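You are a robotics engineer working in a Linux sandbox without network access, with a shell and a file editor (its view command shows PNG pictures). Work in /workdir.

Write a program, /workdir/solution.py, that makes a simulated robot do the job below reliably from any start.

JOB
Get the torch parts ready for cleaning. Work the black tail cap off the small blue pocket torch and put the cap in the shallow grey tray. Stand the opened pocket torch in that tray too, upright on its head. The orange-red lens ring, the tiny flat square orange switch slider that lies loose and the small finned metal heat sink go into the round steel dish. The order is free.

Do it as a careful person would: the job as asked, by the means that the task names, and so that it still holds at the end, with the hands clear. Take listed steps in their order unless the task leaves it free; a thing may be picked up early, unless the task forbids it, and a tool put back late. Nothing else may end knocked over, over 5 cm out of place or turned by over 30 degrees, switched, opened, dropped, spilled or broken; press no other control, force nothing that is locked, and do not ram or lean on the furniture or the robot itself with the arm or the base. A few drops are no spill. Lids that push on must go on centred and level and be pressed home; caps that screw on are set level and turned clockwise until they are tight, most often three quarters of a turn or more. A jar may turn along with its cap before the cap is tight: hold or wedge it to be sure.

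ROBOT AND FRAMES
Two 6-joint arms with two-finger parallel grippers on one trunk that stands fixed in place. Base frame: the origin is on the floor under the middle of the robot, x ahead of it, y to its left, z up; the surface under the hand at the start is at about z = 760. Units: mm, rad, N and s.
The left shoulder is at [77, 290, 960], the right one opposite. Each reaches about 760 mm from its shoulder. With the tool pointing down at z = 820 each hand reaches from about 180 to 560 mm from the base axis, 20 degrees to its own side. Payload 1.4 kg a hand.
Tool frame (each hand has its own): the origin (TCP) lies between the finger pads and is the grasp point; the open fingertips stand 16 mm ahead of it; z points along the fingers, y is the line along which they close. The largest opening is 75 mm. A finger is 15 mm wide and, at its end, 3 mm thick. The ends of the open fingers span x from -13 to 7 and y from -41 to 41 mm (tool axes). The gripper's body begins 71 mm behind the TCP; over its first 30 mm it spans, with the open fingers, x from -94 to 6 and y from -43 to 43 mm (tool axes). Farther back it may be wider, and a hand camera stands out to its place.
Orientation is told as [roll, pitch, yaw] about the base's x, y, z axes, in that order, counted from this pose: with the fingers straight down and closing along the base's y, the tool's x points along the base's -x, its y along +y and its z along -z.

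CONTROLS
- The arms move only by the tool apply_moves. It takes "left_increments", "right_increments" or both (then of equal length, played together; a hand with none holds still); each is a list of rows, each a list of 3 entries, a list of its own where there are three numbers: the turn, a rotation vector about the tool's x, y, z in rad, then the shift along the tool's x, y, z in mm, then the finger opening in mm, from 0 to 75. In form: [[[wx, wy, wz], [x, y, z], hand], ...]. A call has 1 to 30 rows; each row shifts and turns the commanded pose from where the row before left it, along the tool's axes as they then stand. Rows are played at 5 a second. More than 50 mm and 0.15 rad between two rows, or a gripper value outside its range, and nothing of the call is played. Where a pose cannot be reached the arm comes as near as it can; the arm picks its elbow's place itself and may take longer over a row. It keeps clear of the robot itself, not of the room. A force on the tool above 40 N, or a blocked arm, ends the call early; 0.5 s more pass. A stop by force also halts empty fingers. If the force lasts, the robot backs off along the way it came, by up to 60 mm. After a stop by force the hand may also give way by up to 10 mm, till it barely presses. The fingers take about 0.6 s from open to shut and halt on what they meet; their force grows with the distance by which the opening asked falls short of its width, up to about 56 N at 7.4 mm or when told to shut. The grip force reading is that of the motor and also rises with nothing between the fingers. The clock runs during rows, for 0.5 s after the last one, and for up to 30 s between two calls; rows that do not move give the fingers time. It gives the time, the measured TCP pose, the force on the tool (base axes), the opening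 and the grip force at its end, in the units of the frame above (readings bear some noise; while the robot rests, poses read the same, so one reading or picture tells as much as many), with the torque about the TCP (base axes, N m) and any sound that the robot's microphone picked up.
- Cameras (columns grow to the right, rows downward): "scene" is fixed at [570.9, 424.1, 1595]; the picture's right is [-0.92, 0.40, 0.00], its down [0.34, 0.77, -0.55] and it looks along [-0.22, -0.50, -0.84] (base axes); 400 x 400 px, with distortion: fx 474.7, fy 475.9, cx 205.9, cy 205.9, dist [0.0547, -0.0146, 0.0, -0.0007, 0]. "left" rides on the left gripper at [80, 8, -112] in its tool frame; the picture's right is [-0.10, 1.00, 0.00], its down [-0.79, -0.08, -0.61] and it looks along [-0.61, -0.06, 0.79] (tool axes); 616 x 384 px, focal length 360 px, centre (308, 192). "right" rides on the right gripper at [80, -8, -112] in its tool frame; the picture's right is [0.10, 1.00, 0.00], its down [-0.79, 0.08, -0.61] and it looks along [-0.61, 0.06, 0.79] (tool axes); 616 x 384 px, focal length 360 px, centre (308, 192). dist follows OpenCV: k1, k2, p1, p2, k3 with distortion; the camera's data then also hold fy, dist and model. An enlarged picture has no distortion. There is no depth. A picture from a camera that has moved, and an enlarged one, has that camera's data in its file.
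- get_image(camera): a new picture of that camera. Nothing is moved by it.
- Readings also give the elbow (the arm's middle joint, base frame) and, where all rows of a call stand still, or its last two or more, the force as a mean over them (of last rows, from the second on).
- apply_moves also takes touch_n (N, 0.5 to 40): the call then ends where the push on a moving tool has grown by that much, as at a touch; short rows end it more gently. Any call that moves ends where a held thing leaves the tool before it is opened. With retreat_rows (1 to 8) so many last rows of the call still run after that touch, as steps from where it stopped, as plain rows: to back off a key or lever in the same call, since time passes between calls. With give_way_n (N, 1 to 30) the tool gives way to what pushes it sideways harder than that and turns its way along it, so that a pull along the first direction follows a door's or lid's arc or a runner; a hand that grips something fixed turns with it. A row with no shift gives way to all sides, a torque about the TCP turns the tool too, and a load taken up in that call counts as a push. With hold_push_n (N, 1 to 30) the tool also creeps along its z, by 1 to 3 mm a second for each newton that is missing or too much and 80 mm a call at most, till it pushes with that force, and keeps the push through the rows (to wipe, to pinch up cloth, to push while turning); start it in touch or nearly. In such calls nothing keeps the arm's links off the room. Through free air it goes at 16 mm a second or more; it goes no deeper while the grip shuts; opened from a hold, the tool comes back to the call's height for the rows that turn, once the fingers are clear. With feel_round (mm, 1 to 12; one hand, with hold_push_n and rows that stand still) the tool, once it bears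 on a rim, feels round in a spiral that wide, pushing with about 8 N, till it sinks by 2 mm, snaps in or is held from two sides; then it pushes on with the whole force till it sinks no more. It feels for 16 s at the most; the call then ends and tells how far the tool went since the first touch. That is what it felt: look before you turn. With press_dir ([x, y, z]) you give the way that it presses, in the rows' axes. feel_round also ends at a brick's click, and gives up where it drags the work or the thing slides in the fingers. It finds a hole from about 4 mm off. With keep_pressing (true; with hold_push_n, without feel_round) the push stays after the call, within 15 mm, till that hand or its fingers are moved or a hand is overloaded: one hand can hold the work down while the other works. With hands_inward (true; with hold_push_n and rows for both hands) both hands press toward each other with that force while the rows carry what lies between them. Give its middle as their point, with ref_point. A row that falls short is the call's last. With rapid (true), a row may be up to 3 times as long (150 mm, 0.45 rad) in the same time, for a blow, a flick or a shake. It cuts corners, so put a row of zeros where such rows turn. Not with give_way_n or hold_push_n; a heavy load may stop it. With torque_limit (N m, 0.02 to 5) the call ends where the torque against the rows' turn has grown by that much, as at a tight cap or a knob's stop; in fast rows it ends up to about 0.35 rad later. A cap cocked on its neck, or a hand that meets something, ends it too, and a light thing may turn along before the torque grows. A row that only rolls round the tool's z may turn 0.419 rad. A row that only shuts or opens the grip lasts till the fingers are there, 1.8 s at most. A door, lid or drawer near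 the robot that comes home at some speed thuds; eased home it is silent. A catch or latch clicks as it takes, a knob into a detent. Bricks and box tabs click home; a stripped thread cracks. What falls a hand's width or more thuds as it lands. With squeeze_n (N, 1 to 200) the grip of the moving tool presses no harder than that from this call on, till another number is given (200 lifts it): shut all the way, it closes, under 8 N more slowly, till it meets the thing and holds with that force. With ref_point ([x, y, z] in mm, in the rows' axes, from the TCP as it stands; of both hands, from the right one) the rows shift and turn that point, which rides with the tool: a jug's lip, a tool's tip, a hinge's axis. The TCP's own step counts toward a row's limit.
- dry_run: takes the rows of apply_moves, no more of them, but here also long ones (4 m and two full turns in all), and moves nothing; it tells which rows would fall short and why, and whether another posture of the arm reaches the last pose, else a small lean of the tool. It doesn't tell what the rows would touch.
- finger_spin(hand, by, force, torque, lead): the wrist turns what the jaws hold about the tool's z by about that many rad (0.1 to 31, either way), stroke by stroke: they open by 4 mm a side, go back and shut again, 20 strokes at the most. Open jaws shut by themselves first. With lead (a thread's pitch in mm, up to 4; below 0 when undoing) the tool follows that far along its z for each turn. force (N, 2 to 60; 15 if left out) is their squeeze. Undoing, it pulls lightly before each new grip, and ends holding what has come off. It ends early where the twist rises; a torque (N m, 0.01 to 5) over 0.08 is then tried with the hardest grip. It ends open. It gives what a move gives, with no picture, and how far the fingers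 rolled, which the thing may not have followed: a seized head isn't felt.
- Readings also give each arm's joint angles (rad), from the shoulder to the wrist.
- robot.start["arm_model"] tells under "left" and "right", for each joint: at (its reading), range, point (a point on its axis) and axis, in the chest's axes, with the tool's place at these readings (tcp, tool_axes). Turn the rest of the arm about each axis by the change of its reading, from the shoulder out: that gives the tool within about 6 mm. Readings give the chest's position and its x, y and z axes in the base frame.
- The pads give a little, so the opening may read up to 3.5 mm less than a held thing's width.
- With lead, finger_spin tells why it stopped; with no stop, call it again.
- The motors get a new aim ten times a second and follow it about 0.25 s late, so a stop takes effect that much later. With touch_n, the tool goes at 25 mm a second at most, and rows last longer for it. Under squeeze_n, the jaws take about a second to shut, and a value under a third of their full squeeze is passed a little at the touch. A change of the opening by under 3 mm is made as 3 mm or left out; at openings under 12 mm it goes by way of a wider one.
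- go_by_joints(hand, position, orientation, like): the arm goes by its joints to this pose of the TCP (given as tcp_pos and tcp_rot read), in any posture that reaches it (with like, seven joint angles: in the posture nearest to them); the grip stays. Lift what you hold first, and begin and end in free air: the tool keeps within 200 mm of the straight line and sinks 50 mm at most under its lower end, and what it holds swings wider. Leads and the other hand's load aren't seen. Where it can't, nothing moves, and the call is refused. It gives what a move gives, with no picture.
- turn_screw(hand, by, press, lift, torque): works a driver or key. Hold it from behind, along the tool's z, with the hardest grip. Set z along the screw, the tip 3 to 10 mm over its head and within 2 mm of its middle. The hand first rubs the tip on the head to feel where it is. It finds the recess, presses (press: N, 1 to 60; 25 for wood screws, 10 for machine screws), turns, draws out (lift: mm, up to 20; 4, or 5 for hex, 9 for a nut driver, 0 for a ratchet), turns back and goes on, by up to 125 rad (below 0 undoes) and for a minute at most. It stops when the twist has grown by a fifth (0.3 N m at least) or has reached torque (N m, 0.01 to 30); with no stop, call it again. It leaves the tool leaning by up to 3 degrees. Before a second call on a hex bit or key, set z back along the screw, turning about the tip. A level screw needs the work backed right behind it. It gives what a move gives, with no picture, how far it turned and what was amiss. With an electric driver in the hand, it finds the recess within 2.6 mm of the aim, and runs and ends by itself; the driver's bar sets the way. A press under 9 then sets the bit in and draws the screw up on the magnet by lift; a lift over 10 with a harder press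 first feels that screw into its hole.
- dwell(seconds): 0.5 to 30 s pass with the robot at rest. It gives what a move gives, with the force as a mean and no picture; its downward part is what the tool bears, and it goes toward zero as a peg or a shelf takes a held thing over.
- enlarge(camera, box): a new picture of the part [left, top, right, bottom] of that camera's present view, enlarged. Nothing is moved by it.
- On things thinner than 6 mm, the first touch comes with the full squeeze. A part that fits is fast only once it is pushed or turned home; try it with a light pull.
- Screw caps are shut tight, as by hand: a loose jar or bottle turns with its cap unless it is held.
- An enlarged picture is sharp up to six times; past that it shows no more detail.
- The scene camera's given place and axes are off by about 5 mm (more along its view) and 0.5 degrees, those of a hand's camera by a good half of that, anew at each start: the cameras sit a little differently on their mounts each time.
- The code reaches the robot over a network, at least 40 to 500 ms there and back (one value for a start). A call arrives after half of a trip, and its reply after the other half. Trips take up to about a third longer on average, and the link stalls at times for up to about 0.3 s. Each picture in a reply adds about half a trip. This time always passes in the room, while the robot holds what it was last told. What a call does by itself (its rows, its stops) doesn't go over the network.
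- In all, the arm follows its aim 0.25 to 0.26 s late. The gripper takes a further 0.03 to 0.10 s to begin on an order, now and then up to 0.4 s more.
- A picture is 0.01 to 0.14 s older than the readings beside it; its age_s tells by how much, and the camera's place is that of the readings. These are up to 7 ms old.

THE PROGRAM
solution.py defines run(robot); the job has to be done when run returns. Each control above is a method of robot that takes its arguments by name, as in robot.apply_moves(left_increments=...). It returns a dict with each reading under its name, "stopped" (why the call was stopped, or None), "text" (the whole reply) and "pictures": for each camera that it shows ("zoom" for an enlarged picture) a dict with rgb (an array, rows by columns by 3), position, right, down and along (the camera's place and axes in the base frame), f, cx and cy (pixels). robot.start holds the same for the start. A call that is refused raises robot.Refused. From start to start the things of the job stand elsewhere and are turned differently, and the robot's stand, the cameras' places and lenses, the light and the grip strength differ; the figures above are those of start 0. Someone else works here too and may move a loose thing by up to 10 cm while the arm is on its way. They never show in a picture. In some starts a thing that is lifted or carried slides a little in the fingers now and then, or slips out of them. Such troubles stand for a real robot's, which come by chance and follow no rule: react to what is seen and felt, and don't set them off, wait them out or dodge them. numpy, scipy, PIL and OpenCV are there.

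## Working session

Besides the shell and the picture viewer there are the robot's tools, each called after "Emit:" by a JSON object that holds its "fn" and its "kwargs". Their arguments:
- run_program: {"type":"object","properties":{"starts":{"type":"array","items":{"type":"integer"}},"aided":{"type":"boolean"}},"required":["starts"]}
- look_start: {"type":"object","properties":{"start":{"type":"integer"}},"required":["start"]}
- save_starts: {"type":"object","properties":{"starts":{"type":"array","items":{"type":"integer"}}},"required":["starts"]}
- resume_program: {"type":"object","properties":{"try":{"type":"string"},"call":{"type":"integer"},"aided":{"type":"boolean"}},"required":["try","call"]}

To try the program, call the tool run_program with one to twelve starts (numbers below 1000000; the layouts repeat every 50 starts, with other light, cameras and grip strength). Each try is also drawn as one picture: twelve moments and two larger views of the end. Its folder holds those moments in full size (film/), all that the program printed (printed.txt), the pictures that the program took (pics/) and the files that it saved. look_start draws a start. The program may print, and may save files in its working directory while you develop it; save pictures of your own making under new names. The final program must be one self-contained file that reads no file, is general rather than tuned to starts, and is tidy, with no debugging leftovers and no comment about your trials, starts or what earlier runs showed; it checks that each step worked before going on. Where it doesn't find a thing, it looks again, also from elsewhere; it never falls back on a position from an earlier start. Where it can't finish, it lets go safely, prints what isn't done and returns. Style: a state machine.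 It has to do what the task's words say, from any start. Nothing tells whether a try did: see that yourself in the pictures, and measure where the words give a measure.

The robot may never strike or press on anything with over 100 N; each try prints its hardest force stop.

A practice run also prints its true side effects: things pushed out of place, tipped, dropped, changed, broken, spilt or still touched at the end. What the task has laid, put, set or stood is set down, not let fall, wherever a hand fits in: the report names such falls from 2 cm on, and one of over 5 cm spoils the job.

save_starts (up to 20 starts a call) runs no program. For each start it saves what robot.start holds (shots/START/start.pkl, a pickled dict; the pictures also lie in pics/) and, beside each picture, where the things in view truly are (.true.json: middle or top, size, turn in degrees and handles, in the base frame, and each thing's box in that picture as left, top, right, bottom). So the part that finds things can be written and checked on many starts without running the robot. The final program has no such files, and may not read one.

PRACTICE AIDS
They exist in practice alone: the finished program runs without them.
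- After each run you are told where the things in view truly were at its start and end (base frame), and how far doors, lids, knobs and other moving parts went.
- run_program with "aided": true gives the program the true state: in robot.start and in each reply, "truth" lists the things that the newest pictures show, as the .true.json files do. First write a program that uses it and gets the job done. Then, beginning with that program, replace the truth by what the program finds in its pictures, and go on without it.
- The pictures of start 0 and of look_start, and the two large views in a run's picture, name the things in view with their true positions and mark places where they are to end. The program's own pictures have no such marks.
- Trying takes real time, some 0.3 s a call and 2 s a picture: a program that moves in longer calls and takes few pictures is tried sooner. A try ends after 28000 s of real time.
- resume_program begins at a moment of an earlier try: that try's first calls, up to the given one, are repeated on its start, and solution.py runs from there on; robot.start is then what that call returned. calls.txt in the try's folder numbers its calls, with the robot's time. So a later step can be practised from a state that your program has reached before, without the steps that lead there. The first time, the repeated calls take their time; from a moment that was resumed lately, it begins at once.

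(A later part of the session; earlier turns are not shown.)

```bash
cd /workdir/dev && cat p5_job.py
```

```text
# ---------------------------------------------------------------- the job

NAMES = {CAPPED_TORCH: "the pocket torch", OPEN_TORCH: "the opened pocket torch", CAP: "the tail cap",
         SLIDER: "the switch slider", HEAT_SINK: "the heat sink", RING: "the lens ring",
         DISH: "the steel dish", TRAY: "the tray"}
PARTS = (SLIDER, HEAT_SINK, RING)
GOALS = {CAP: TRAY, CAPPED_TORCH: TRAY, OPEN_TORCH: TRAY, SLIDER: DISH, HEAT_SINK: DISH, RING: DISH}
SQUEEZE = {CAP: 45.0, CAPPED_TORCH: 200.0, OPEN_TORCH: 200.0, SLIDER: 20.0, HEAT_SINK: 30.0, RING: 20.0}
MOST_EFFORT = 12

# Places of the left hand (the right one's are mirrored): out of the fixed camera's way, the same with a load
# and therefore over the table, and to look from (with the tool's azimuth).
PARKING = np.array([[230.0, 400.0, 980.0], [260.0, 190.0, 1000.0]])
WAITING = np.array([[490.0, 420.0, 910.0], [490.0, 170.0, 910.0]])
LOOKOUTS = [([300.0, 130.0, 1000.0], 0), ([300.0, 320.0, 1000.0], 0), ([460.0, 330.0, 950.0], -60),
            ([400.0, 120.0, 930.0], -20)]

# The torch is opened in the air, tilted, with the left hand on its head and the right hand on its tail.
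MEETING, MEETING_AZIMUTH, MEETING_TILT = np.array([500.0, -30.0, 850.0]), deg(60), deg(40)
MEETING_AXIS = -tool_axes(MEETING_AZIMUTH, MEETING_TILT)[:, 2]
HEAD_GRIP_AXES = turn(MEETING_AXIS * deg(30)) @ (tool_axes(MEETING_AZIMUTH, MEETING_TILT)[:, ::-1] * [1, -1, 1])
ASIDE = np.array([0.0, 100.0, 10.0])
STROKE, MOST_STROKES = (deg(90), deg(-45)), 10
TEST_PULLS = [(16.0, 4.5), (14.0, 14.0), (22.0, 24.0)]  # each pull, and how far a free cap has followed by then
IN_HAND = [10, 10, 10, 0.2, 0.2, 0.2]


class Job:
    """A state machine: each state is a method that does one step, checks it and returns the next state.

    A state whose check fails raises Trouble, which leads to the state `recover`.
    """

    def __init__(self, robot):
        self.rig = Rig(robot)
        self.troubles = Trouble, robot.Refused, np.linalg.LinAlgError, cv2.error, ValueError
        self.left, self.right = self.hands = Hand(self.rig, "left"), Hand(self.rig, "right")
        self.overview = Overview(self.rig)
        self.torch = self.thing = CAPPED_TORCH  # the torch as it is now, and the thing that is being dealt with
        self.hand = self.right                  # the hand that deals with it
        self.seen = {}                          # thing: (form, fit), for those that rest
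        self.placed = set()                     # things that were seen in their vessel from close by
        self.effort = Counter()                 # tries and setbacks, by thing
        self.tried = defaultdict(list)          # the ways that were taken, by thing
        self.tail = None                        # the torch in the left hand, as the right hand's camera sees it
        self.strokes = 0                        # how often the cap was gripped and turned
        self.edge = None                        # where the table begins

    def run(self):
        state = self.prepare
        while state:
            try:
                state = state()
            except self.troubles as trouble:
                print(f"{state.__name__}: {trouble}")
                self.effort[self.thing] += 1
                state = self.recover if self.effort[self.thing] < 2 * MOST_EFFORT else self.finish

    # ------------------------------------------------------------ looking

    def prepare(self):
        for hand in self.hands:
            if not hand.calibrate_camera():
                hand.grip(Hand.OPEN - 25)
                hand.calibrate_camera()
        return self.survey

    def survey(self):
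        """Finds what is not in a hand with the fixed camera, a second time with the arms elsewhere if need be."""
        loads = [hand.load for hand in self.hands]
        self.seen = {}
        for choice in (0, 1):
            for hand in self.hands:
                self.park(hand, choice)
            view = self.overview.look()
            self.edge = self.edge or table_edge(view)
            for thing in (TRAY, DISH, self.torch, RING, HEAT_SINK, CAP, SLIDER):
                if thing not in loads and not (thing is CAP and self.torch.capped):
                    self.find(thing, self.overview, view, 0.3)
            if all(thing in self.seen or thing in loads for thing in (TRAY, DISH, *self.open_tasks())):
                break
        return self.choose

    def search(self):
        """Looks with the hands' cameras for the thing in question or its vessel."""
        vessel = GOALS[self.thing]
        sought = self.thing if vessel in self.seen else vessel
        if sought in PARTS and self.tried[sought] and self.look_into_dish(self.left):
            return self.choose
        for hand in (self.left, self.right) if vessel is DISH else (self.right, self.left):
            for place, azimuth in [] if hand.load else LOOKOUTS:
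                hand.asked_opening = Hand.OPEN
                hand.fly(place * hand.mirror, tool_axes(deg(azimuth) * hand.mirror[1]))
                if self.find(sought, hand, hand.look(), 6.0):
                    self.park(hand)
                    return self.choose
            self.park(hand)
        self.effort[self.thing] += MOST_EFFORT // 3
        raise Trouble(f"{NAMES[sought]} is not to be seen")

    def find(self, thing, camera, view, height_doubt):
        """Notes where a thing rests, and hides it in the view. Returns whether it was found."""
        hidden_in_dish = thing in PARTS and thing in self.placed
        found = self.seen.get(thing) or find_thing(camera, view, [thing] if hidden_in_dish else FORMS[thing],
                                                   height_doubt)
        if found is None:
            return False
        cap_is_off = CAP in self.placed or any(hand.load is CAP for hand in self.hands)
        if thing is self.torch and camera is self.overview and self.strokes and not cap_is_off:
            index, pose = FORMS[thing].index(found[0]), found[1].carrying(found[0].posture)
            self.seen.pop(thing, None)
            thing = self.torch = CAPPED_TORCH if cap_darkness(view, pose) > 0.62 else OPEN_TORCH
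            found = FORMS[thing][index], found[1]
        self.seen[thing] = found
        if not isinstance(thing, Vessel):
            view.hide(*found)
        return True

    def look_into_dish(self, hand):
        """Checks from above whether the part in question lies in the dish."""
        dish = self.where(DISH)
        hand.asked_opening = Hand.OPEN
        hand.fly(*viewing_pose(hand, dish.p, hand.azimuth(dish.p), 25))
        dish = self.sight(hand, DISH, dish, 45)
        if shows_in_dish(hand.look(dish.p + DISH.middle, DISH.radius), self.thing, dish):
            self.placed.add(self.thing)
        return self.thing in self.placed

    @staticmethod
    def glimpse(hand, form, guess, within, height_doubt=6.0):
        """A resting thing as the hand's camera sees it, or None."""
        view = hand.look(guess.place(form.middle), max(form.radius, form.top / 2) + within + 10)
        if hand.load:
            view.hide(hand.load, hand.carried)
        fit = locate(view, form, guess, within, height_doubt, known=True)
        return fit if fit and flat_distance(fit.p, guess.p) < 1.5 * within + 5 else None

    def sight(self, hand, form, guess, within):
        fit = self.glimpse(hand, form, guess, within)
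        if fit is None:
            raise Trouble(f"{NAMES[form.thing]} is not where it was")
        return fit

    def sight_held(self, hand, guess):
        """The torch in either hand as this hand's camera sees it."""
        for radius in (90, 200):
            view = hand.look(guess.place(self.torch.middle), radius)
            fit = (find_coloured(view, self.torch, guess, IN_HAND, 45, on_table=False)
                   or find_by_edges(view, self.torch, guess, IN_HAND))
            if fit:
                return fit
        raise Trouble(f"{NAMES[self.torch]} is not to be seen in the hand")

    # ------------------------------------------------------------ deciding

    def where(self, thing):
        if thing not in self.seen:
            raise Trouble(f"{NAMES[thing]} is not to be seen")
        return self.seen[thing][1]

    def others(self, *but):
        return [found for thing, found in self.seen.items() if thing not in but]

    def pick_way(self, ways, obstacles):
        """The best of the ways, or None. One that is like an earlier try with this thing costs more."""
        for way in ways:
            way.cost += 30 * sum(way.is_like(earlier) for earlier in self.tried[self.thing] if earlier)
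        self.tried[self.thing].append(best_way(ways, obstacles))
        return self.tried[self.thing][-1]

    def is_done(self, thing):
        if thing not in self.seen or GOALS[thing] not in self.seen:
            return thing in self.placed
        (form, fit), vessel = self.seen[thing], GOALS[thing]
        return vessel.holds(self.where(vessel).local(fit.p)) > 6 and (form is OPEN_TORCH or thing is not self.torch)

    def open_tasks(self):
        things = (CAPPED_TORCH, *PARTS) if self.torch.capped else (CAP, OPEN_TORCH, *PARTS)
        return [thing for thing in things if not self.is_done(thing)]

    def choose(self):
        """Goes on with what a hand holds, or else turns to the next thing."""
        for self.hand in (self.right, self.left):
            if self.hand.load:
                self.thing = self.hand.load
                return self.next_with_load()
        tasks = [thing for thing in self.open_tasks() if self.effort[thing] < MOST_EFFORT]
        if not tasks:
            return self.finish
        self.thing = min(tasks, key=lambda thing: self.effort[thing] // 4)
        return self.take if self.thing in self.seen and GOALS[self.thing] in self.seen else self.search

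    def next_with_load(self):
        hand = self.hand
        if self.effort[self.thing] >= 1.5 * MOST_EFFORT:
            return self.lay_aside
        if GOALS[self.thing] not in self.seen:
            return self.search
        if self.thing is not self.torch:
            return self.put
        if hand is self.left and np.linalg.norm(hand.held.p - HEAD_PAD) < 25 and hand.held.axis[0] < -0.8:
            return self.face_cap if self.torch.capped else self.take_barrel
        if hand is self.right and hand.held.axis[2] < -0.5 and hand.held.axis[0] < 0.3:
            return self.hand_over if self.torch.capped else self.put
        return self.lay_aside

    # ------------------------------------------------------------ taking

    def take(self):
        """Picks up the thing in question from where it rests."""
        self.effort[self.thing] += 1
        form, fit = self.seen[self.thing]
        hands = self.hands if self.thing in PARTS else self.hands[::-1]
        way = self.pick_way(ways_to_take(hands, form, fit), self.others(self.thing))
        if way is None:
            raise Trouble(f"{NAMES[self.thing]} is out of reach")
        self.hand = hand = way.hand
        self.park(self.other(hand))
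        hand.asked_opening = way.opening
        p, R = way.pose()
        hand.fly(drawn_back(p, R, max(CRUISE, p[2] + 70)), R)
        fit = (self.reach_for_tail if isinstance(form, Torch) else self.reach_down)(way, form, fit)
        self.placed.discard(self.thing)
        if isinstance(form, Tipped):
            hand.shut_gently()
        hand.grasp(self.thing, fit.carrying(form.posture), way.grip.width, SQUEEZE[self.thing], way.lean)
        del self.seen[self.thing]
        p, R = hand.pose
        hand.move(p + UP * 40 - R[:, 2] * (0 if hand.reaches(p + UP * 40, R, 30) else 25), R)
        hand.check_load()
        return self.choose

    def reach_for_tail(self, way, torch, fit):
        """Brings the open fingers round the standing torch's upper end, looking on the way."""
        hand = way.hand
        for step, back in enumerate((35, 0, 0, 0, 0)):
            fit = self.sight(hand, torch, fit, 20 if step else 50)
            if step > 1 and np.linalg.norm(fit.place(way.grip.anchor) - hand.p - hand.R @ TAIL_PAD) < 3:
                break
            R = swing(UP, fit.axis) @ way.pose()[1]
            hand.move(fit.p - R @ way.point - R[:, 2] * back, R, 5.0 if back else 2.0)
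        return fit

    def reach_down(self, way, form, fit):
        """Stands the open fingers on the table beside a low thing. Returns how it will lie between them."""
        hand, grip = way.hand, way.grip

        def aim():
            way.spot = fit.place(grip.anchor)
            if not form.round:
                way.azimuth += wrapped(fit.yaw + grip.twist - way.azimuth, np.pi)
            return way.pose()

        fit = self.sight(hand, form, fit, 50)
        p, R = aim()
        hand.move(drawn_back(p, R, p[2] + form.top + 25), R)
        fit = self.sight(hand, form, fit, 20)
        for tries_left in (3, 2, 1, 0):
            p, R = aim()
            hand.move(p + UP * 12, R, 2.5)
            if not hand.touch_down(12):
                raise Trouble("the table was not felt")
            table = (hand.p + hand.R @ TOE)[2]
            fit = Fit(np.r_[fit.p[:2], table], fit.R)
            if form.channel != "any" or way.lean < deg(38):  # seen flatter, bare edges merge with what lies behind
                fit = self.glimpse(hand, form, fit, 15, 0.5 if form.top < 25 else 6.0) or fit
            miss = (aim()[0] - hand.p) * [1, 1, 0]
            if not tries_left or (abs(miss @ level(way.azimuth)) < 3.5 and np.linalg.norm(miss) < 5):
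                break
            hand.move(hand.p + UP * 14, hand.R, 6.0)
        R = turn(-UP * grip.skew) @ fit.R
        return Fit(fit.place(grip.anchor) - R @ grip.anchor, R)

    # ------------------------------------------------------------ opening the torch

    def hand_over(self):
        """The left hand takes the torch, by its head, from the right one."""
        giver, taker = self.right, self.left
        self.present(giver, tool_axes(MEETING_AZIMUTH, MEETING_TILT + giver.load_lean))
        giver.note_load(self.sight_held(giver, giver.carried))
        torch, R = giver.carried, HEAD_GRIP_AXES
        taker.asked_opening = Hand.OPEN
        taker.fly(torch.place(UP * HEAD_GRIP) - R @ HEAD_PAD - R[:, 2] * 75, R)
        torch = self.close_in(taker, torch, HEAD_GRIP, HEAD_PAD, lambda fit: swing(R[:, 0], -fit.axis) @ R, (40, 0))
        taker.grasp(self.torch, torch, 35, SQUEEZE[self.torch], 0.0)
        giver.release(Hand.OPEN)
        giver.move(giver.p - giver.R[:, 2] * 65, giver.R)
        taker.check_load()
        return self.choose

    @staticmethod
    def present(hand, R):
        """Holds the torch at the meeting place, with the tool turned about like this."""
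        R = swing(R @ hand.held.axis, MEETING_AXIS) @ R
        p = MEETING - R @ hand.held.p
        if np.linalg.norm(hand.p - p) > 35 or np.linalg.norm(turn_vector(hand.R.T @ R)) > 0.3:
            hand.fly(p, R)
        hand.check_load()

    def face_torch(self, lean):
        """Brings the right hand before the tail of the torch in the left hand. Returns the tool's axes there."""
        self.right.rise()
        self.present(self.left, HEAD_GRIP_AXES)
        self.tail, R = self.left.carried, tool_axes(MEETING_AZIMUTH, MEETING_TILT + lean)
        self.right.asked_opening = 60.0
        self.right.fly(self.tail.place(UP * (self.torch.top - 8)) - R @ TAIL_PAD - R[:, 2] * 65, R)
        return R

    def close_in(self, hand, torch, height, pad, axes, distances):
        """Brings the tool's pad point to a height on the axis of the torch in the other hand, looking on the way."""
        for step in range(len(distances) + 3):
            torch = self.sight_held(hand, torch)
            target, R = torch.place(UP * height), axes(torch)
            if step >= len(distances) and np.linalg.norm(target - hand.p - hand.R @ pad) < 2.7:
                break
            back = distances[min(step, len(distances) - 1)]
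            hand.move(target - R @ pad - R[:, 2] * back, R, 5.0 if back else 1.8)
        return torch

    @staticmethod
    def twist_pose(torch, roll, back=0.0):
        """The right tool on the torch's axis with its fingertips round the cap."""
        R = swing(MEETING_AXIS, torch.axis) @ tool_axes(MEETING_AZIMUTH, MEETING_TILT, roll)
        return torch.place(UP * (TWIST_GRIP + back)) - R @ TWIST_PAD, R

    def roll_round(self, start, end):
        rolls = np.linspace(start, end, int(abs(end - start) / 0.13) + 2)[1:]
        self.right.run([self.twist_pose(self.tail, roll) for roll in rolls])

    def face_cap(self):
        self.face_torch(deg(30))
        self.tail = self.sight_held(self.right, self.tail)
        self.right.travel(*self.twist_pose(self.tail, STROKE[0], 30))
        self.tail = self.sight_held(self.right, self.tail)
        self.right.move(*self.twist_pose(self.tail, STROKE[0], 15), 5.0)
        return self.twist_cap

    def twist_cap(self):
        """Grips the cap and turns it anticlockwise by one stroke."""
        hand = self.right
        self.left.check_load()
        self.tail = self.close_in(hand, self.tail, TWIST_GRIP, TWIST_PAD,
                                  lambda fit: self.twist_pose(fit, STROKE[0])[1], (0,))
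        hand.grasp(CAP, self.tail.carrying(Fit(UP * Torch.BARREL_END)), 24.7, SQUEEZE[CAP], deg(10))
        self.strokes += 1
        self.roll_round(*STROKE)
        return self.pull_cap

    def pull_cap(self):
        """Tries with a light pull whether the cap is off, and else lets go of it for another stroke."""
        hand, axis = self.right, self.tail.axis
        apart, pulled = (hand.p - self.left.p) @ axis, 0.0
        for distance, least_gap in TEST_PULLS:
            hand.move(hand.p + axis * distance, hand.R)
            pulled += distance
            hand.check_load()
            self.left.check_load()
            if (hand.p - self.left.p) @ axis - apart < least_gap:
                break
        else:
            self.torch = self.left.load = OPEN_TORCH
            self.sight_held(hand, self.tail)
            return self.choose
        hand.move(hand.p - axis * pulled, hand.R)
        hand.release(60.0)
        if self.strokes % MOST_STROKES == 0:
            raise Trouble("the cap does not come off")
        self.roll_round(*STROKE[::-1])
        return self.twist_cap

    def take_barrel(self):
        """The right hand takes the opened torch from the left one, at a lean with which it can stand it in the tray."""
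        hand, giver = self.right, self.left
        way = best_way([Way(hand, spot, hand.azimuth(spot) + deg(side), deg(lean),
                            tail_grip_point(BARREL_GRIP, deg(lean)), 60, cost + abs(lean - 28) + abs(side) / 3)
                        for (spot, cost), lean, side in product(self.tray_spots(), range(25, 46, 5), (-30, 0, 30))],
                       self.others())
        if way is None:
            raise Trouble("the tray is out of reach")
        R = self.face_torch(way.lean)
        torch = self.close_in(hand, self.tail, BARREL_GRIP, TAIL_PAD,
                              lambda fit: swing(MEETING_AXIS, fit.axis) @ R, (30, 0))
        hand.grasp(self.torch, torch, 24, SQUEEZE[self.torch], way.lean)
        giver.release(Hand.OPEN)
        giver.move(giver.p - giver.R[:, 2] * 75, giver.R)
        self.park(giver)
        hand.check_load()
        return self.choose

    # ------------------------------------------------------------ setting down

    def tray_spots(self):
        """Free spots on the tray's floor, with their costs: best toward its ends."""
        tray = self.where(TRAY)
        spots = [(tray.place([x, y, TRAY.floor]), 0.1 * (45 - abs(x) + abs(y)))
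                 for x in (-45, -20, 0, 20, 45) for y in (-20, 0, 20)]
        return [(spot, cost + sum(max(65 - flat_distance(spot, fit.p), 0) for _, fit in self.others(TRAY)))
                for spot, cost in spots]

    def way_into_vessel(self):
        hand, thing = self.hand, self.thing
        if thing is self.torch:
            lean = np.degrees(hand.load_lean)
            return self.pick_way(ways_to_put(hand, self.tray_spots(), [lean], lean, 36), self.others())
        if thing is CAP:
            return self.pick_way(ways_to_put(hand, self.tray_spots(), range(10, 46, 5), 10, 20), self.others())
        floor = self.where(DISH).p + UP * (DISH.floor + 1)
        best = {SLIDER: 8, HEAT_SINK: -8, RING: 4}[thing]
        spots = [(floor + level(hand.azimuth(floor)) * ahead, abs(ahead - best)) for ahead in range(-8, 9, 4)]
        return self.pick_way(ways_to_put(hand, spots, range(15, 51, 5), 20, 9), self.others(*PARTS))

    def put(self):
        """Sets the load down in its vessel and looks whether it is there."""
        hand, thing, vessel = self.hand, self.thing, GOALS[self.thing]
        way = self.way_into_vessel()
        if way is None:
            self.effort[thing] += 2
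            return self.hand_over if thing is self.torch else self.lay_aside
        if hand is self.right and self.left.load and flat_distance(self.left.p, MEETING) < 60:
            self.left.move(self.left.p + ASIDE, self.left.R)
        spot = self.where(vessel).local(way.spot)
        fit = self.hover_over(way, vessel, spot)
        load = self.set_down(way, fit.place(spot), vessel.top + 20)
        masked_by_ring = thing is SLIDER and RING in self.placed
        if vessel is TRAY:
            self.sight(hand, thing, load, 25)
            self.seen[thing] = thing, Fit(way.spot)
        elif not self.look_into_dish(hand) and not masked_by_ring:
            raise Trouble(f"{NAMES[thing]} is not to be seen in the dish")
        self.placed.add(thing)
        return self.choose if self.other(hand).load else self.survey

    def hover_over(self, way, vessel, spot):
        """Brings the load over a spot of its vessel, which is looked at from afar and from close by."""
        hand, fit = way.hand, self.where(vessel)
        hand.fly(*viewing_pose(hand, fit.p, way.azimuth, 55 if vessel is TRAY else 0))
        hand.check_load()
        far = self.glimpse(hand, vessel, fit, 50)
        hand.travel(*self.resting_pose(way, (far or fit).place(spot) + UP * (vessel.top + (20 if far else 32))), 8.0)
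        near = self.glimpse(hand, vessel, far or fit, 25 if far else 45)
        fit = (near or far) if vessel is DISH else (far or near)
        if fit is None:
            raise Trouble(f"{NAMES[vessel]} is not where it was")
        if flat_distance(hand.carried.place(hand.load.middle), fit.place(spot)) > 12:
            hand.move(*self.resting_pose(way, fit.place(spot) + UP * (vessel.top + 20)))
        return fit

    def resting_pose(self, way, spot):
        """The tool's pose at which its load rests on the spot. A torch that is to stand is set truly upright."""
        hand, R = way.hand, way.pose()[1]
        if hand.load is self.torch and (R @ hand.held.axis)[2] > 0.7:
            hand.note_load(self.sight_held(hand, hand.carried))
            R = swing(R @ hand.held.axis, UP) @ R
        return spot - R @ hand.resting_point(R), R

    def set_down(self, way, spot, lift):
        """Lowers the load until it rests, lets go and lifts the hand. Returns where the load was left."""
        hand = way.hand
        p, R = self.resting_pose(way, spot)
        hand.move(p + UP * 22, R, 4.0)
        if not hand.touch_down(22):
            raise Trouble(f"nothing was felt under {NAMES[hand.load]}")
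        hand.check_load()
        left_at = hand.p + hand.R @ hand.resting_point(hand.R)
        hand.release(way.opening)
        hand.move(hand.p + UP * lift, R)
        return Fit(left_at)

    def way_aside(self):
        """A way to a free spot that both hands reach. A lying torch is laid with its head toward the left arm."""
        hand = self.hand
        spots = [np.array([x, y, TABLE]) for x in range(420, 541, 30) for y in range(-210, 211, 30)]
        spots = [(spot, max(flat_distance(spot, h.chain.base) for h in self.hands) / 5
                  + max(self.edge + 90 - spot[0], 0)) for spot in spots
                 if all(flat_distance(spot, fit.p) > form.radius + 15 for form, fit in self.others())]
        lean = np.degrees(hand.load_lean)
        ways = ways_to_put(hand, spots, [lean], lean, 25, range(-90, 91, 30))
        for way in ways if hand.load is self.torch else ():
            torch = Fit(*way.pose()).carrying(hand.held)
            if torch.axis[2] < 0.7:
                way.cost += 60 * max(angle_between(torch.axis, level(self.left.azimuth(torch.p))) - deg(40), 0) ** 2
                way.cost += 2 * max(flat_distance(torch.p, self.left.chain.base) - 450, 0)
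        return best_way(ways, self.others())

    def lay_aside(self):
        """Sets the load down on the table, to be taken anew."""
        hand, way = self.hand, self.way_aside()
        if way is None:
            raise Trouble(f"there is no room for {NAMES[self.thing]}")
        self.park(self.other(hand))
        hand.fly(*self.resting_pose(way, way.spot + UP * 70))
        self.set_down(way, way.spot, 50)
        return self.survey

    # ------------------------------------------------------------ setbacks and the end

    def other(self, hand):
        return self.left if hand is self.right else self.right

    @staticmethod
    def park(hand, choice=0):
        place = (WAITING if hand.load else PARKING)[choice] * hand.mirror
        if np.linalg.norm(hand.p - place) > 25:
            hand.fly(place, tool_axes(hand.azimuth(place), max(hand.load_lean, deg(15)) if hand.load else 0.0))

    def recover(self):
        """Works out what the hands still hold, and draws the empty ones back."""
        on_cap = self.right.load is CAP and self.torch.capped
        for hand in self.hands:
            if not hand.holds():
                hand.load = None
        if on_cap and self.left.load and self.right.load:
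            return self.pull_cap if self.effort[self.thing] < MOST_EFFORT else self.finish
        if on_cap and self.right.load:
            self.sort_out_cap()
        elif on_cap and self.left.load:
            self.torch = self.left.load = OPEN_TORCH
        if self.left.load is self.right.load:
            self.right.load = None
        for hand in self.hands:
            if not hand.load and np.linalg.norm(hand.p - PARKING[0] * hand.mirror) > 25:
                hand.release(hand.opening + 20)
                hand.move(hand.p - hand.R[:, 2] * 50, hand.R)
        return self.survey

    def sort_out_cap(self):
        """The left hand has lost the torch while the right one had the cap: sees whether the torch hangs on it."""
        hand = self.right
        try:
            hand.note_load(self.sight_held(hand, hand.carried.carrying(Fit(-UP * Torch.BARREL_END))))
            hand.load, hand.load_lean = CAPPED_TORCH, 0.0
        except Trouble:
            self.torch = OPEN_TORCH

    def finish(self):
        """Lets go of whatever is still held, clears the hands away and tells what is not done."""
        if self.left.load and self.right.load is CAP and self.torch.capped:
            self.right.load = None
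        for hand in (self.right, self.left):
            try:
                if hand.holds():
                    self.park(hand, 1)
                    hand.touch_down(hand.carried.place(hand.load.hull)[:, 2].min() - TABLE)
                hand.release(Hand.OPEN)
                self.park(hand)
            except self.troubles as trouble:
                print(f"finish: {trouble}")
        for thing in self.open_tasks():
            if thing is CAPPED_TORCH:
                print("not done: the pocket torch is not opened, and it and its cap are not in the tray")
            else:
                print(f"not done: {NAMES[thing]} is not in {NAMES[GOALS[thing]]}, or was not seen there")
        return None


def run(robot):
    Job(robot).run()
```

```bash
cd /workdir/dev && cat p0_head.py p2_hand.py p3_scene.py
```

```text
"""Get the torch parts ready for cleaning.

Poses are (position, rotation matrix) in the base frame, in mm and rad.
"""
from collections import Counter, defaultdict, namedtuple
from itertools import product

import cv2
import numpy as np
from scipy import ndimage
from scipy.spatial.transform import Rotation

TABLE = 760.0
CRUISE = TABLE + 135.0
UP = np.array([0.0, 0.0, 1.0])
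DOWNWARD = np.diag([-1.0, 1.0, -1.0])
deg = np.radians


class Trouble(Exception):
    """A step did not work out."""


# ---------------------------------------------------------------- geometry

def unit(v):
    v = np.asarray(v, float)
    return v / (np.linalg.norm(v, axis=-1, keepdims=True) + 1e-12)


def turn(vector):
    """Rotation matrix of a rotation vector."""
    return cv2.Rodrigues(np.asarray(vector, float))[0]


def turn_vector(matrix):
    return Rotation.from_matrix(matrix).as_rotvec()


def swing(a, b):
    """The smallest rotation that takes direction a to direction b."""
    a, b = unit(a), unit(b)
    return turn(unit(np.cross(a, b)) * angle_between(a, b))


def angle_between(a, b):
    return float(np.arccos(np.clip(unit(a) @ unit(b), -1, 1)))


def heading(v):
    return float(np.arctan2(v[1], v[0]))


def level(azimuth):
    return np.array([np.cos(azimuth), np.sin(azimuth), 0.0])


def wrapped(angle, period=2 * np.pi):
    return (angle + period / 2) % period - period / 2


def circle(radius, z, count=48):
    a = np.linspace(0, 2 * np.pi, count, endpoint=False)
    return np.c_[radius * np.cos(a), radius * np.sin(a), np.full(count, float(z))]


def rounded_rectangle(length, width, radius, z):
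    rim = circle(radius, z, 16) @ turn(UP * np.pi / 16).T
    return rim + np.sign(rim) * [length / 2 - radius, width / 2 - radius, 0]


def flat_distance(a, b):
    return float(np.hypot(a[0] - b[0], a[1] - b[1]))


class Fit:
    """Where a thing's foot is, how it is turned, and how well a picture confirms that."""

    def __init__(self, p, R=np.eye(3), support=0.0, shown=1.0):
        self.p, self.R, self.support, self.shown = np.asarray(p, float), R, support, shown

    def place(self, points):
        return np.asarray(points, float) @ self.R.T + self.p

    def local(self, points):
        return (points - self.p) @ self.R

    def carrying(self, inner):
        """The pose of something whose pose is given in this one's frame."""
        return Fit(self.place(inner.p), self.R @ inner.R)

    @property
    def axis(self):
        return self.R[:, 2]

    @property
    def yaw(self):
        return heading(self.R[:, 0])


def best_fit(fits):
    return max(fits, key=lambda fit: fit.support)

# ---------------------------------------------------------------- the arms

class Chain:
    """Kinematics of one arm, from the robot's own model."""

    JOINTS = [0, 1, 3, 4, 5, 6]
    SLACK = np.array([4, 13, 8, 6, 5, 5]) / 1000  # friction stops each joint this far short of its command

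    def __init__(self, model, chest):
        self.q0, self.limits, self.points, axes = (np.array(model[key], float)[self.JOINTS]
                                                   for key in ("at", "range", "point", "axis"))
        self.points, self.axes = self.points + chest, unit(axes)
        self.tcp = np.array(model["tcp"]) + chest
        self.tool = Rotation.from_matrix(np.array(model["tool_axes"]).T).as_matrix()
        self.base = self.points[0] * [1, 1, 0]

    def forward(self, q):
        R, t, axes, points = np.eye(3), np.zeros(3), [], []
        for axis, point, angle in zip(self.axes, self.points, q - self.q0):
            axes.append(R @ axis)
            points.append(R @ point + t)
            joint = turn(axis * angle)
            R, t = R @ joint, t + R @ (point - joint @ point)
        return R @ self.tcp + t, R @ self.tool, np.array(axes), np.array(points)

    def inverse(self, p, R):
        """Joint angles for a pose, and how far they stay from their limits (negative: out of reach)."""
        q = np.array([heading(p - self.base) * self.axes[0, 2], 0.7, 1.4, 0.6, np.pi / 2, 0.0])
        for _ in range(40):
            at, tool, axes, points = self.forward(q)
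            error = np.r_[p - at, 200 * turn_vector(R @ tool.T)]
            if np.linalg.norm(error) < 0.05:
                return q, float(np.minimum(q - self.limits[:, 0], self.limits[:, 1] - q).min())
            jacobian = np.vstack([np.cross(axes, at - points).T, 200 * axes.T])
            step = np.linalg.solve(jacobian.T @ jacobian + 25 * np.eye(6), jacobian.T @ error)
            q = q + step * min(1.0, 0.4 / np.abs(step).max())
        return q, -1.0


def tool_axes(azimuth, lean=0.0, roll=0.0):
    """Fingers down and leaning toward an azimuth, the camera behind them, then rolled about the fingers."""
    return turn(UP * azimuth) @ turn([0, -lean, 0]) @ DOWNWARD @ turn(UP * roll)


def interpolated(start, end, step_mm=30.0, step_rad=0.12):
    (p0, R0), (p1, R1) = start, end
    w = turn_vector(R0.T @ R1)
    count = int(max(1, np.ceil(np.linalg.norm(p1 - p0) / step_mm), np.ceil(np.linalg.norm(w) / step_rad)))
    return [(p0 + (p1 - p0) * k / count, R0 @ turn(w * k / count)) for k in range(1, count + 1)]


def eased(count):
    """Shares of a way, up to the whole of it, in steps that start and end gently."""
    return np.sin(np.linspace(0, np.pi / 2, count + 1)[1:]) ** 1.7


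def drawn_back(p, R, height=CRUISE):
    """The position from which the tool comes to p along its fingers, starting at this height."""
    return p - R[:, 2] * max(height - p[2], 0.0) / max(-R[2, 2], 0.3)


class Rig:
    """The robot, with its newest readings."""

    def __init__(self, robot):
        self.robot, self.start, self.readings = robot, robot.start, robot.start

    def call(self, control, **arguments):
        reply = getattr(self.robot, control)(**arguments)
        if "left_tcp_pos" in reply:
            self.readings = reply
        return reply

    def picture(self, camera, box=None):
        if box is None:
            return self.call("get_image", camera=camera)["pictures"][camera]
        return self.call("enlarge", camera=camera, box=[int(round(v)) for v in box])["pictures"]["zoom"]


def box_round(pixels, size, narrowest):
    """A box of the picture's own proportions that holds the pixels and lies inside the picture."""
    size = np.array(size, float)
    low, high = pixels.min(axis=0), pixels.max(axis=0)
    half = size / 2 * np.clip(((high - low) / size).max(), narrowest, 1.0)
    middle = np.clip((low + high) / 2, half, size - half)
    return np.r_[middle - half, middle + half]


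class Hand:
    """One arm with its gripper and camera."""

    OPEN = 75.0
    FINGER = np.array([[5, 0, 16], [5, 3, 16], [-6, 0, 16], [-6, 3, 16], [6, 2, -56], [6, 24, -60],
                       [-30, 0, -8], [-94, 6, -62], [-94, 24, -62]], float)
    BODY = np.array([[x, y, z] for x in (-94, 6) for y in (-90, 90) for z in (-63, -71)], float)

    def __init__(self, rig, side):
        self.rig, self.side = rig, side
        self.mirror = np.array([1.0, 1.0 if side == "left" else -1.0, 1.0])
        start = rig.start
        self.chain = Chain(start["arm_model"][side], np.array(start["chest position"], float))
        self.asked_opening = min(self.opening, self.OPEN)
        picture = start["pictures"][side]
        self.lens = picture["f"], np.array([picture["cx"], picture["cy"]]), picture["rgb"].shape[1::-1]
        self.camera_axes = self.R.T @ camera_axes(picture)
        self.camera_place = self.R.T @ (picture["position"] - self.p)
        self.camera_shift = np.zeros(3)
        self.trail = np.zeros(6)
        self.load, self.held, self.load_width, self.load_lean = None, None, 0.0, 0.0

    def reading(self, name):
        return np.array(self.rig.readings[f"{self.side}_{name}"], float)

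    @property
    def p(self):
        return self.reading("tcp_pos")

    @property
    def R(self):
        return Rotation.from_euler("xyz", self.reading("tcp_rot")).as_matrix() @ DOWNWARD

    @property
    def pose(self):
        return self.p, self.R

    @property
    def joints(self):
        return self.reading("joint angles")[Chain.JOINTS]

    @property
    def opening(self):
        return float(self.reading("opening"))

    @property
    def carried(self):
        """Where the load is."""
        return Fit(*self.pose).carrying(self.held)

    def resting_point(self, R):
        """The tool's point that lies under the load's middle, level with its lowest point, at this orientation."""
        hull = self.held.place(self.load.hull) @ R.T
        return R.T @ np.r_[(hull.min(axis=0) + hull.max(axis=0))[:2] / 2, hull[:, 2].min()]

    def azimuth(self, point):
        return heading(point - self.chain.base)

    def reaches(self, p, R, spare=0.0):
        """Whether the arm reaches a pose, with so many mm to spare."""
        return self.chain.inverse(p + spare * level(self.azimuth(p)), R)[1] > 0.08

    def run(self, poses, pause=0, **options):
        """Runs through the poses, counted from where the tool is read to be."""
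        rows, (p0, R0), start = [], self.pose, self.joints
        for p, R in poses:
            rows.append([turn_vector(R0.T @ R).tolist(), (R0.T @ (p - p0)).tolist(), float(self.asked_opening)])
            p0, R0 = p, R
        rows += [[[0, 0, 0], [0, 0, 0], float(self.asked_opening)]] * pause
        for first in range(0, len(rows), 30):
            reply = self.rig.call("apply_moves", **{f"{self.side}_increments": rows[first:first + 30]}, **options)
            if reply["stopped"]:
                raise Trouble(f"the {self.side} arm was stopped: {reply['stopped']}")
        moved = self.joints - start
        self.trail = np.where(np.abs(moved) > 0.0035, np.sign(moved) * Chain.SLACK, self.trail)

    def move(self, p, R, within=np.inf):
        """Goes straight to a pose, taking up the joints' slack, and corrects until it is close enough."""
        for _ in range(5):
            (p0, R0), q = self.pose, self.joints
            wanted = self.chain.inverse(p, R)[0] - self.chain.inverse(p0, R0)[0]
            trail = np.where(np.abs(wanted) > 0.0015, np.sign(wanted) * Chain.SLACK, self.trail)
            (here, axes), (lead, lead_axes) = (self.chain.forward(at)[:2] for at in (q, q + trail - self.trail))
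            w = turn_vector(R0.T @ R)
            count = 2 + int(max(np.linalg.norm(p - p0) / 20, np.linalg.norm(w) / 0.07,
                                min(np.abs(wanted).max() / 0.06, 12)))
            self.trail = trail
            self.run([(p0 + (p - p0) * share + lead - here, lead_axes @ axes.T @ R0 @ turn(w * share))
                      for share in eased(count)])
            if np.linalg.norm(self.p - p) < within:
                return

    def travel(self, p, R, within=np.inf, step=35.0):
        """Goes to a distant pose by an even turn of all joints."""
        end, margin = self.chain.inverse(p, R)
        if margin < 0:
            raise Trouble(f"out of the {self.side} arm's reach")
        start = self.joints
        poses = [self.pose]
        for share in eased(int(np.abs(end - start).max() / 0.08) + 2):
            at, tool = self.chain.forward(start + (end - start) * share)[:2]
            at[2] = max(at[2], min(self.p[2], p[2]))
            poses += interpolated(poses[-1], (at, tool), step, 0.14)
        self.run(poses[1:])
        if np.linalg.norm(self.p - p) > within:
            self.move(p, R, within)

    def rise(self):
        """Goes up to the cruising height: straight up where the arm can, else back along the fingers."""
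        p, R = self.pose
        if p[2] < CRUISE - 10:
            above = np.r_[p[:2], CRUISE]
            self.move(above if self.reaches(above, R, 30) else drawn_back(p, R), R)

    def fly(self, p, R):
        """Goes to a distant pose above all that stands on the table."""
        self.rise()
        self.travel(p, R)

    def grip(self, opening, squeeze=200.0):
        self.asked_opening = opening
        self.run([], pause=2, squeeze_n=squeeze)
        return self.opening

    def shut_gently(self):
        """Shuts the fingers slowly and lightly, so that a thing that may roll is not shot out from between them."""
        for _ in range(5):
            before = self.opening
            if before - self.grip(0.0, 6.0) < 1.0:
                return

    def grasp(self, shape, fit, width, squeeze, lean):
        """Shuts the fingers on a thing of this width, which can be set down with the tool at this lean."""
        self.note_load(fit)
        opening = self.grip(0.0, squeeze)
        if not -4.5 < opening - width < max(2.0, 0.2 * width):
            raise Trouble(f"the {self.side} fingers shut to {opening:.1f} mm instead of {width:.0f}")
        self.load, self.load_width, self.load_lean = shape, opening, lean

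    def note_load(self, fit):
        self.held = Fit(self.R.T @ (fit.p - self.p), self.R.T @ fit.R)

    def holds(self):
        return self.load is not None and self.opening > 0.5 * self.load_width

    def check_load(self):
        if not self.holds():
            raise Trouble(f"the {self.side} hand has lost its load")

    def release(self, opening):
        self.load = None
        self.grip(min(opening, self.OPEN))

    def touch_down(self, distance):
        """Sinks until the tool rests on something, which is expected that far below. Returns whether it does."""
        lowest = self.p[2] - distance - 25
        self.move(self.p - UP * max(distance - 8, 4), self.R)
        for _ in range(12):
            before = self.p[2]
            self.run([], pause=5, hold_push_n=3, press_dir=(self.R.T @ -UP).tolist())
            if self.p[2] < lowest:
                break
            if before - self.p[2] < 1.3:
                return True
        return False

    def calibrate_camera(self):
        """Finds where the camera really sits from the fingertips in its picture. Returns whether that worked."""
        f, centre, size = self.lens
        tips = Fingertips(self.opening)
        points = np.vstack([stretch[1] for stretch in tips.outline(None)])
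        seen = (np.vstack([points + 9, points - 9]) - self.camera_place) @ self.camera_axes
        picture = self.rig.picture(self.side, box_round(f * seen[:, :2] / seen[:, 2:] + centre, size, 0.2))
        view = View(picture["rgb"], self.camera_place, self.camera_axes, picture["f"], (picture["cx"], picture["cy"]))
        nominal, spread = Fit(np.zeros(3)), [5, 5, 5, 0.005, 0.005, 0.005]
        fit = max((refine(view, tips, Fit([x, y, 0]), spread, 4.0, nominal)
                   for x in (-5, 0, 5) for y in (-3, 0, 3)), key=lambda candidate: candidate.support)
        if fit.support < 0.6:
            return False
        self.camera_shift = -fit.p
        return True

    def look(self, at=None, radius=0.0):
        """A view from the hand's camera, enlarged round a point if one is given, with the gripper masked out."""
        f, centre, size = self.lens
        box = None
        if at is not None:
            seen = (self.R.T @ (at - self.p) - self.camera_place - self.camera_shift) @ self.camera_axes
            box = box_round(f * (seen[:2] + [[-radius], [radius]]) / max(seen[2], 1.0) + centre, size, 0.25)
        picture = self.rig.picture(self.side, box)
        axes = camera_axes(picture)
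        R = axes @ self.camera_axes.T
        centre = np.array([picture["cx"], picture["cy"]])
        hidden = np.zeros(picture["rgb"].shape[:2], np.uint8)
        finger = self.FINGER + [0, self.opening / 2, 0]
        for part in (finger, finger * [1, -1, 1], self.BODY):
            seen = (part - self.camera_place - self.camera_shift) @ self.camera_axes
            pixels = picture["f"] * seen[:, :2] / seen[:, 2:] + centre
            cv2.fillConvexPoly(hidden, cv2.convexHull(np.int32(pixels)), 1)
        usable = cv2.dilate(hidden, np.ones((5, 5), np.uint8)) == 0
        return View(picture["rgb"], picture["position"] + R @ self.camera_shift, axes, picture["f"], centre, usable)


# ---------------------------------------------------------------- finding things on the table

AREA_LOW, AREA_HIGH = np.array([260.0, -540.0]), np.array([750.0, 460.0])
AREA_MIDDLE = np.r_[(AREA_LOW + AREA_HIGH) / 2, TABLE]


class Overview:
    """The fixed camera."""

    PIXELS_PER_MM = 1.15

    def __init__(self, rig):
        self.rig = rig
        picture = rig.start["pictures"]["scene"]
        self.whole, self.size = self.view_of(picture), np.array(picture["rgb"].shape[1::-1])

    @staticmethod
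    def view_of(picture):
        return View(picture["rgb"], picture["position"], camera_axes(picture), picture["f"],
                    (picture["cx"], picture["cy"]))

    def look(self, at=None, radius=0.0):
        """A close-up round a point, or else a view of the whole work area."""
        if at is None:
            return self.mosaic()
        half = radius * self.whole.pixels_per_mm(at)
        box = box_round(self.whole.project(at) + [[-half], [half]], self.size, 1 / 6)
        return self.view_of(self.rig.picture("scene", box))

    def mosaic(self):
        """One sharp view, put together from enlarged pictures."""
        whole = self.rig.picture("scene")["rgb"]
        corners = [[x, y, TABLE] for x in (AREA_LOW[0], AREA_HIGH[0]) for y in (AREA_LOW[1], AREA_HIGH[1])]
        pixels = np.clip(self.whole.project(corners), 0, self.size)
        low, high = pixels.min(axis=0), pixels.max(axis=0)
        zoom = max(self.PIXELS_PER_MM / self.whole.pixels_per_mm(AREA_MIDDLE), 1.0)
        side = np.floor(self.size / zoom)
        f = self.whole.f * zoom
        centre = (self.whole.centre - low) * zoom
        canvas = np.zeros((*np.int32((high - low) * zoom)[::-1], 4), np.uint8)
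        counts = np.ceil((high - low) / (side - 4)).astype(int)
        for cell in np.ndindex(*counts):
            corner = np.clip(low - 2 + np.array(cell) * (side - 4), 0, self.size - side).astype(int)
            (left, top), (right, bottom) = corner, corner + side.astype(int)
            tile = self.rig.picture("scene", [left, top, right, bottom])
            gain = whole[top:bottom, left:right].mean(axis=(0, 1)) / (tile["rgb"].mean(axis=(0, 1)) + 0.1)
            layer = np.uint8(np.dstack([np.clip(tile["rgb"] * gain, 0, 255), np.ones(tile["rgb"].shape[:2])]))
            scale = f / tile["f"]
            shift = centre - 0.5 - scale * (np.array([tile["cx"], tile["cy"]]) - 0.5)
            cv2.warpAffine(layer, np.c_[scale * np.eye(2), shift], canvas.shape[1::-1], canvas,
                           cv2.INTER_LINEAR, cv2.BORDER_TRANSPARENT)
        return View(canvas[..., :3], self.whole.eye, self.whole.axes, f, centre, canvas[..., 3] > 0)


def table_edge(view):
    """How far ahead of the robot the light table top begins."""
    x = np.arange(AREA_LOW[0], 430, 5.0)
    places = [[[a, y, TABLE] for y in range(-250, 251, 10)] for a in x]
    grey = np.percentile(view.sample(view.grey, view.project(places)), 70, axis=1)
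    return x[np.argmin(np.cumsum(grey - 125))]


def likely_spots(view, shape):
    """Places where a small thing may lie, the likeliest first: patches of its size on a bare ground."""
    plan = Plan(view, Fit(AREA_MIDDLE + shape.middle), (AREA_HIGH - AREA_LOW) / 2, 1.0)
    busy, grey = np.minimum(plan.steepness / 5, 1), view.sample(view.grey, plan.pixels)
    bare = (1 - busy) * (grey > 85)
    if shape.channel == "any":
        look = (busy + np.clip((130 - grey) / 40, 0, 1) * plan.shown) / 2
    else:
        look = view.sample(np.float32(view.colours[shape.channel]), plan.pixels)

    def mean(image, radii):
        return cv2.blur(image, (int(radii * shape.radius) | 1,) * 2)

    def around(image):
        return (4.6 ** 2 * mean(image, 4.6) - 3.0 ** 2 * mean(image, 3.0)) / (4.6 ** 2 - 3.0 ** 2)

    score = cv2.GaussianBlur((mean(look, 1.3) - around(look)) * np.minimum(around(bare) + 0.3, 1), (0, 0), 1.5)
    peaks = np.argwhere((score == ndimage.maximum_filter(score, 31)) & (score > 0.17))
    return [plan.place(cell[::-1]) - shape.middle for cell in sorted(peaks, key=lambda c: -score[tuple(c)])]


def is_loose_slider(view, fit):
    """Whether the fit covers the slider's shade of orange, alone on a bare ground: no red lead, icon or switch."""
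    inside = painted(view, SLIDER, fit)
    distance = cv2.distanceTransform(np.uint8(~inside), cv2.DIST_L2, 3) / view.pixels_per_mm(fit.p)
    ground = (distance > 2) & (distance < 7) & view.usable
    bare = (view.grey > 65) & (np.ptp(view.rgb, axis=2) < 0.3 * (view.grey + 15))
    r, g, b = np.median(view.rgb[inside], axis=0)
    return (0.04 < (g - b) / (r - g + 1) < 0.45 and np.sum(bare & ground) > 0.6 * ground.sum()
            and np.sum(view.colours["orange"] & ground) < 0.12 * ground.sum())


def find_thing(camera, view, forms, height_doubt):
    """A thing in one of these forms, as (form, fit), or None. Small things are checked in close-ups."""

    def best_of(picture, guess, within, least):
        found = []
        for form in forms:
            fit = locate(picture, form, Fit(guess), within, height_doubt)
            if fit and fit.support > least:
                found.append((form, fit))
                if fit.support > 0.8:
                    break
        return max(found, key=lambda item: item[1].support, default=None)

    if forms[0].radius > 16:
        return best_of(view, AREA_MIDDLE, (AREA_HIGH - AREA_LOW) / 2, 0.44 if forms[0].channel == "any" else 0.6)
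    for spot in likely_spots(view, forms[0])[:7]:
        close_up = camera.look(spot, 30)
        found = best_of(close_up, spot, 15, 0.75 if forms[0] is CAP else 0.62)
        if found and found[1].shown > 0.8 and flat_distance(found[1].p, spot) < 30:
            if forms[0] is not SLIDER or is_loose_slider(close_up, found[1]):
                return found
    return None


def cap_darkness(view, torch):
    """How much is dark of the place that only the cap would darken, on the tail of a torch in this pose."""
    tail = torch.carrying(Fit(UP * Torch.BARREL_END))
    bore = Solid([circle(Torch.BORE + 1, 0)], "dark", 1.0)
    place = painted(view, CAP, tail) & ~painted(view, CAPPED_TORCH, torch) & ~painted(view, bore, tail)
    return np.count_nonzero(view.colours["dark"] & place) / max(np.count_nonzero(place), 1)


def shows_in_dish(view, part, dish):
    """Whether the view into the dish shows this part."""
    floor = Fit(dish.p + UP * DISH.floor)
    if part.channel == "any":
        view.usable = view.usable & ~ndimage.binary_dilation(view.colours["orange"], iterations=3)
        return any(find_outlined(view, form, floor, 30, form.yaws, 0.4).support > 0.43 for form in FORMS[part])
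    mouth = cv2.fillConvexPoly(np.zeros(view.usable.shape, np.uint8), np.int32(view.project(dish.place(DISH.mouth))), 1)
    area = np.count_nonzero(view.colours[part.channel] & (mouth > 0))
    return 0.42 < area / max(painted(view, part, floor).sum(), 1) < 6
```

```bash
cd /workdir && ls; ls shots | tr '\n' ' '; ls tries 2>/dev/null | tail -30; cat dev/t_reach.py; cat dev/mk40.py; cat dev/tr.sh; cat dev/t_relay.py
```

```text
__pycache__
dev
pics
runs
shots
solution.py
start0
0 1 10 11 119 12 120 13 14 15 16 17 18 19 2 20 21 22 23 24 25 26 27 28 29 3 4 40 41 42 5 6 7 8 9 import sys,pickle,glob,re; sys.path.insert(0,'/workdir')
from solution import *
class R: start=pickle.load(open('/workdir/shots/120/start.pkl','rb')); Refused=KeyError
j=Job(R); h=j.right
for lean in range(40,71,5):
    out=[]
    for spare in (12,28,45):
        r=600
        while Way(h,h.chain.base+level(0.4)*r+UP*TABLE,0.4,deg(lean),tail_grip_point(CAP_GRIP,deg(lean)),75,0).within_reach(spare): r+=4
        out.append(r-4)
    Rm=tool_axes(MEETING_AZIMUTH,MEETING_TILT+deg(lean)); p=MEETING-Rm@tail_grip_point(CAP_GRIP,deg(lean))
    print(lean,out,'meeting margin %.2f'%h.chain.inverse(p,Rm)[1],'after back %.2f'%h.chain.inverse(p-Rm[:,2]*65,Rm)[1],(p+np.array([96,0,-130])@Rm.T).round())
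from collections import Counter
C=Counter()
for f in sorted(glob.glob('/workdir/runs/0[1-3]*/trace.txt')):
    if int(f.split('/')[3][:3])<18: continue
    for blk in open(f).read().split('== ')[1:]:
        if blk.startswith('take switch'):
            m=re.search(r'az (-?\d+) (-?\d+) lean (\d+).*\((\d+), ',blk)
            if m and 'not where' not in blk: C[m.group(4),'side>45' if abs(int(m.group(2)))>45 else '','miss' if 'shut to' in blk else 'ok']+=1
print(sorted(C.items()))
import pickle,sys
s=pickle.load(open('/workdir/shots/%s/start.pkl'%sys.argv[1],'rb'))
open('e40.py','w').write('''

# ======== DEV ONLY: resume shim
ARM=%r
_run2=run
_init=Job.__init__
def init(self,robot):
    _init(self,robot)
    %s
Job.__init__=init
def run(robot):
    class P:
        def __getattr__(self,n): return getattr(robot,n)
    p=P(); s=dict(robot.start); s.setdefault('arm_model',ARM)
    s['pictures']={c:robot.get_image(camera=c)['pictures'][c] for c in ('scene','left','right')}
    p.start=s
    _run2(p)
'''%(s['arm_model'],sys.argv[2] if len(sys.argv)>2 else 'pass'))
# usage: tr.sh run start [from to]
grep -v '^[0-9]*     [lr] ' /workdir/runs/$(printf %03d $1)_start$2/trace.txt | awk -v a=${3:-0} -v b=${4:-99999} '$1>=a&&$1<=b' | sed 's/array//g; s/[][(),'"'"']//g; s/  */ /g' | cut -c1-150
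from rp import *
import json,time,multiprocessing as mp
def layout(s):
    T={}
    for c in ('scene','left','right'):
        j=json.load(open(f'/workdir/shots/{s}/pics/000_{c}.true.json'))
        for t in (j if isinstance(j,list) else next(v for v in j.values() if isinstance(v,list))):
            if 'centre' in t: T.setdefault(t['name'],t)
    return T
def one(seed):
    rng=np.random.default_rng(seed); s=seed%30
    class R: start=pickle.load(open(f'/workdir/shots/{s}/start.pkl','rb')); Refused=KeyError
    j=Job(R); T=layout(s); j.edge=rng.choice([320,360,410])
    for th in (TRAY,DISH,RING,HEAT_SINK,SLIDER):
        t=T.get(TN[th])
        if t is None: return None
        yaw=[v for k,v in t.items() if 'turn' in k or 'yaw' in k][0]
        j.seen[th]=th,Fit([*t['centre'][:2],TABLE],turn(UP*deg(yaw)))
    j.torch=j.thing=th=[CAPPED_TORCH,OPEN_TORCH][seed%2]; form=FORMS[th][1]
    c0=T['pocket torch']['centre']
    while True:
        fit=Fit([max(c0[0]+rng.normal()*50,j.edge+30),c0[1]+rng.normal()*60,TABLE],turn(UP*rng.uniform(-np.pi,np.pi)))
        pts=fit.place(form.hull)
        if all(sh.gaps(f.local(pts)).min()>1 and not(isinstance(sh,Vessel) and sh.holds(f.local(pts)).max()>0) for sh,f in j.others()): break
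    hist=[];t0=time.process_time()
    for k in range(5):
        way=j.pick_way(ways_to_take(j.hands[::-1],form,fit),j.others())
        if way is None: return seed,hist+['none'],0
        hist.append((way.hand.side[0],round(way.grip.width),round(way.clearance(j.others())),'C' if way.catches(j.others()) else ''))
        if way.grip.width>30: break
        p,R_=way.pose(); h=j.hand=way.hand
        Rr=turn(-UP*way.grip.skew)@fit.R; f2=Fit(fit.place(way.grip.anchor)-Rr@way.grip.anchor,Rr).carrying(form.posture)
        h.load,h.held,h.load_width,h.load_lean=th,Fit(R_.T@(f2.p-p),R_.T@f2.R),24,way.lean
        nx=j.next_with_load().__name__
        if nx!='lay_aside': hist.append(nx);break
        w=j.way_aside()
        if w is None: return seed,hist+['noroom'],0
        t=Fit(*w.pose()).carrying(h.held); h.load=None
        fit=Fit([*t.place(th.middle)[:2],TABLE],turn(UP*heading(t.axis))); hist.append(tuple(np.int32(fit.p[:2]).tolist()))
    return seed,hist,time.process_time()-t0
if __name__=='__main__':
    with mp.Pool(2) as P: R=[r for r in P.map(one,range(120)) if r]
    print(len(R),sorted(Counter((len(r[1])+1)//2 for r in R).items()),'cpu',max(r[2] for r in R))
    print('first gap',np.percentile([r[1][0][2] for r in R if r[1][0]!='none'],[0,5,10,25,50]),'catch',sum(r[1][0][3]=='C' for r in R))
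    for r in R:
        if len(r[1])>3 or isinstance(r[1][-1],str): print(r[0],*r[1])
```

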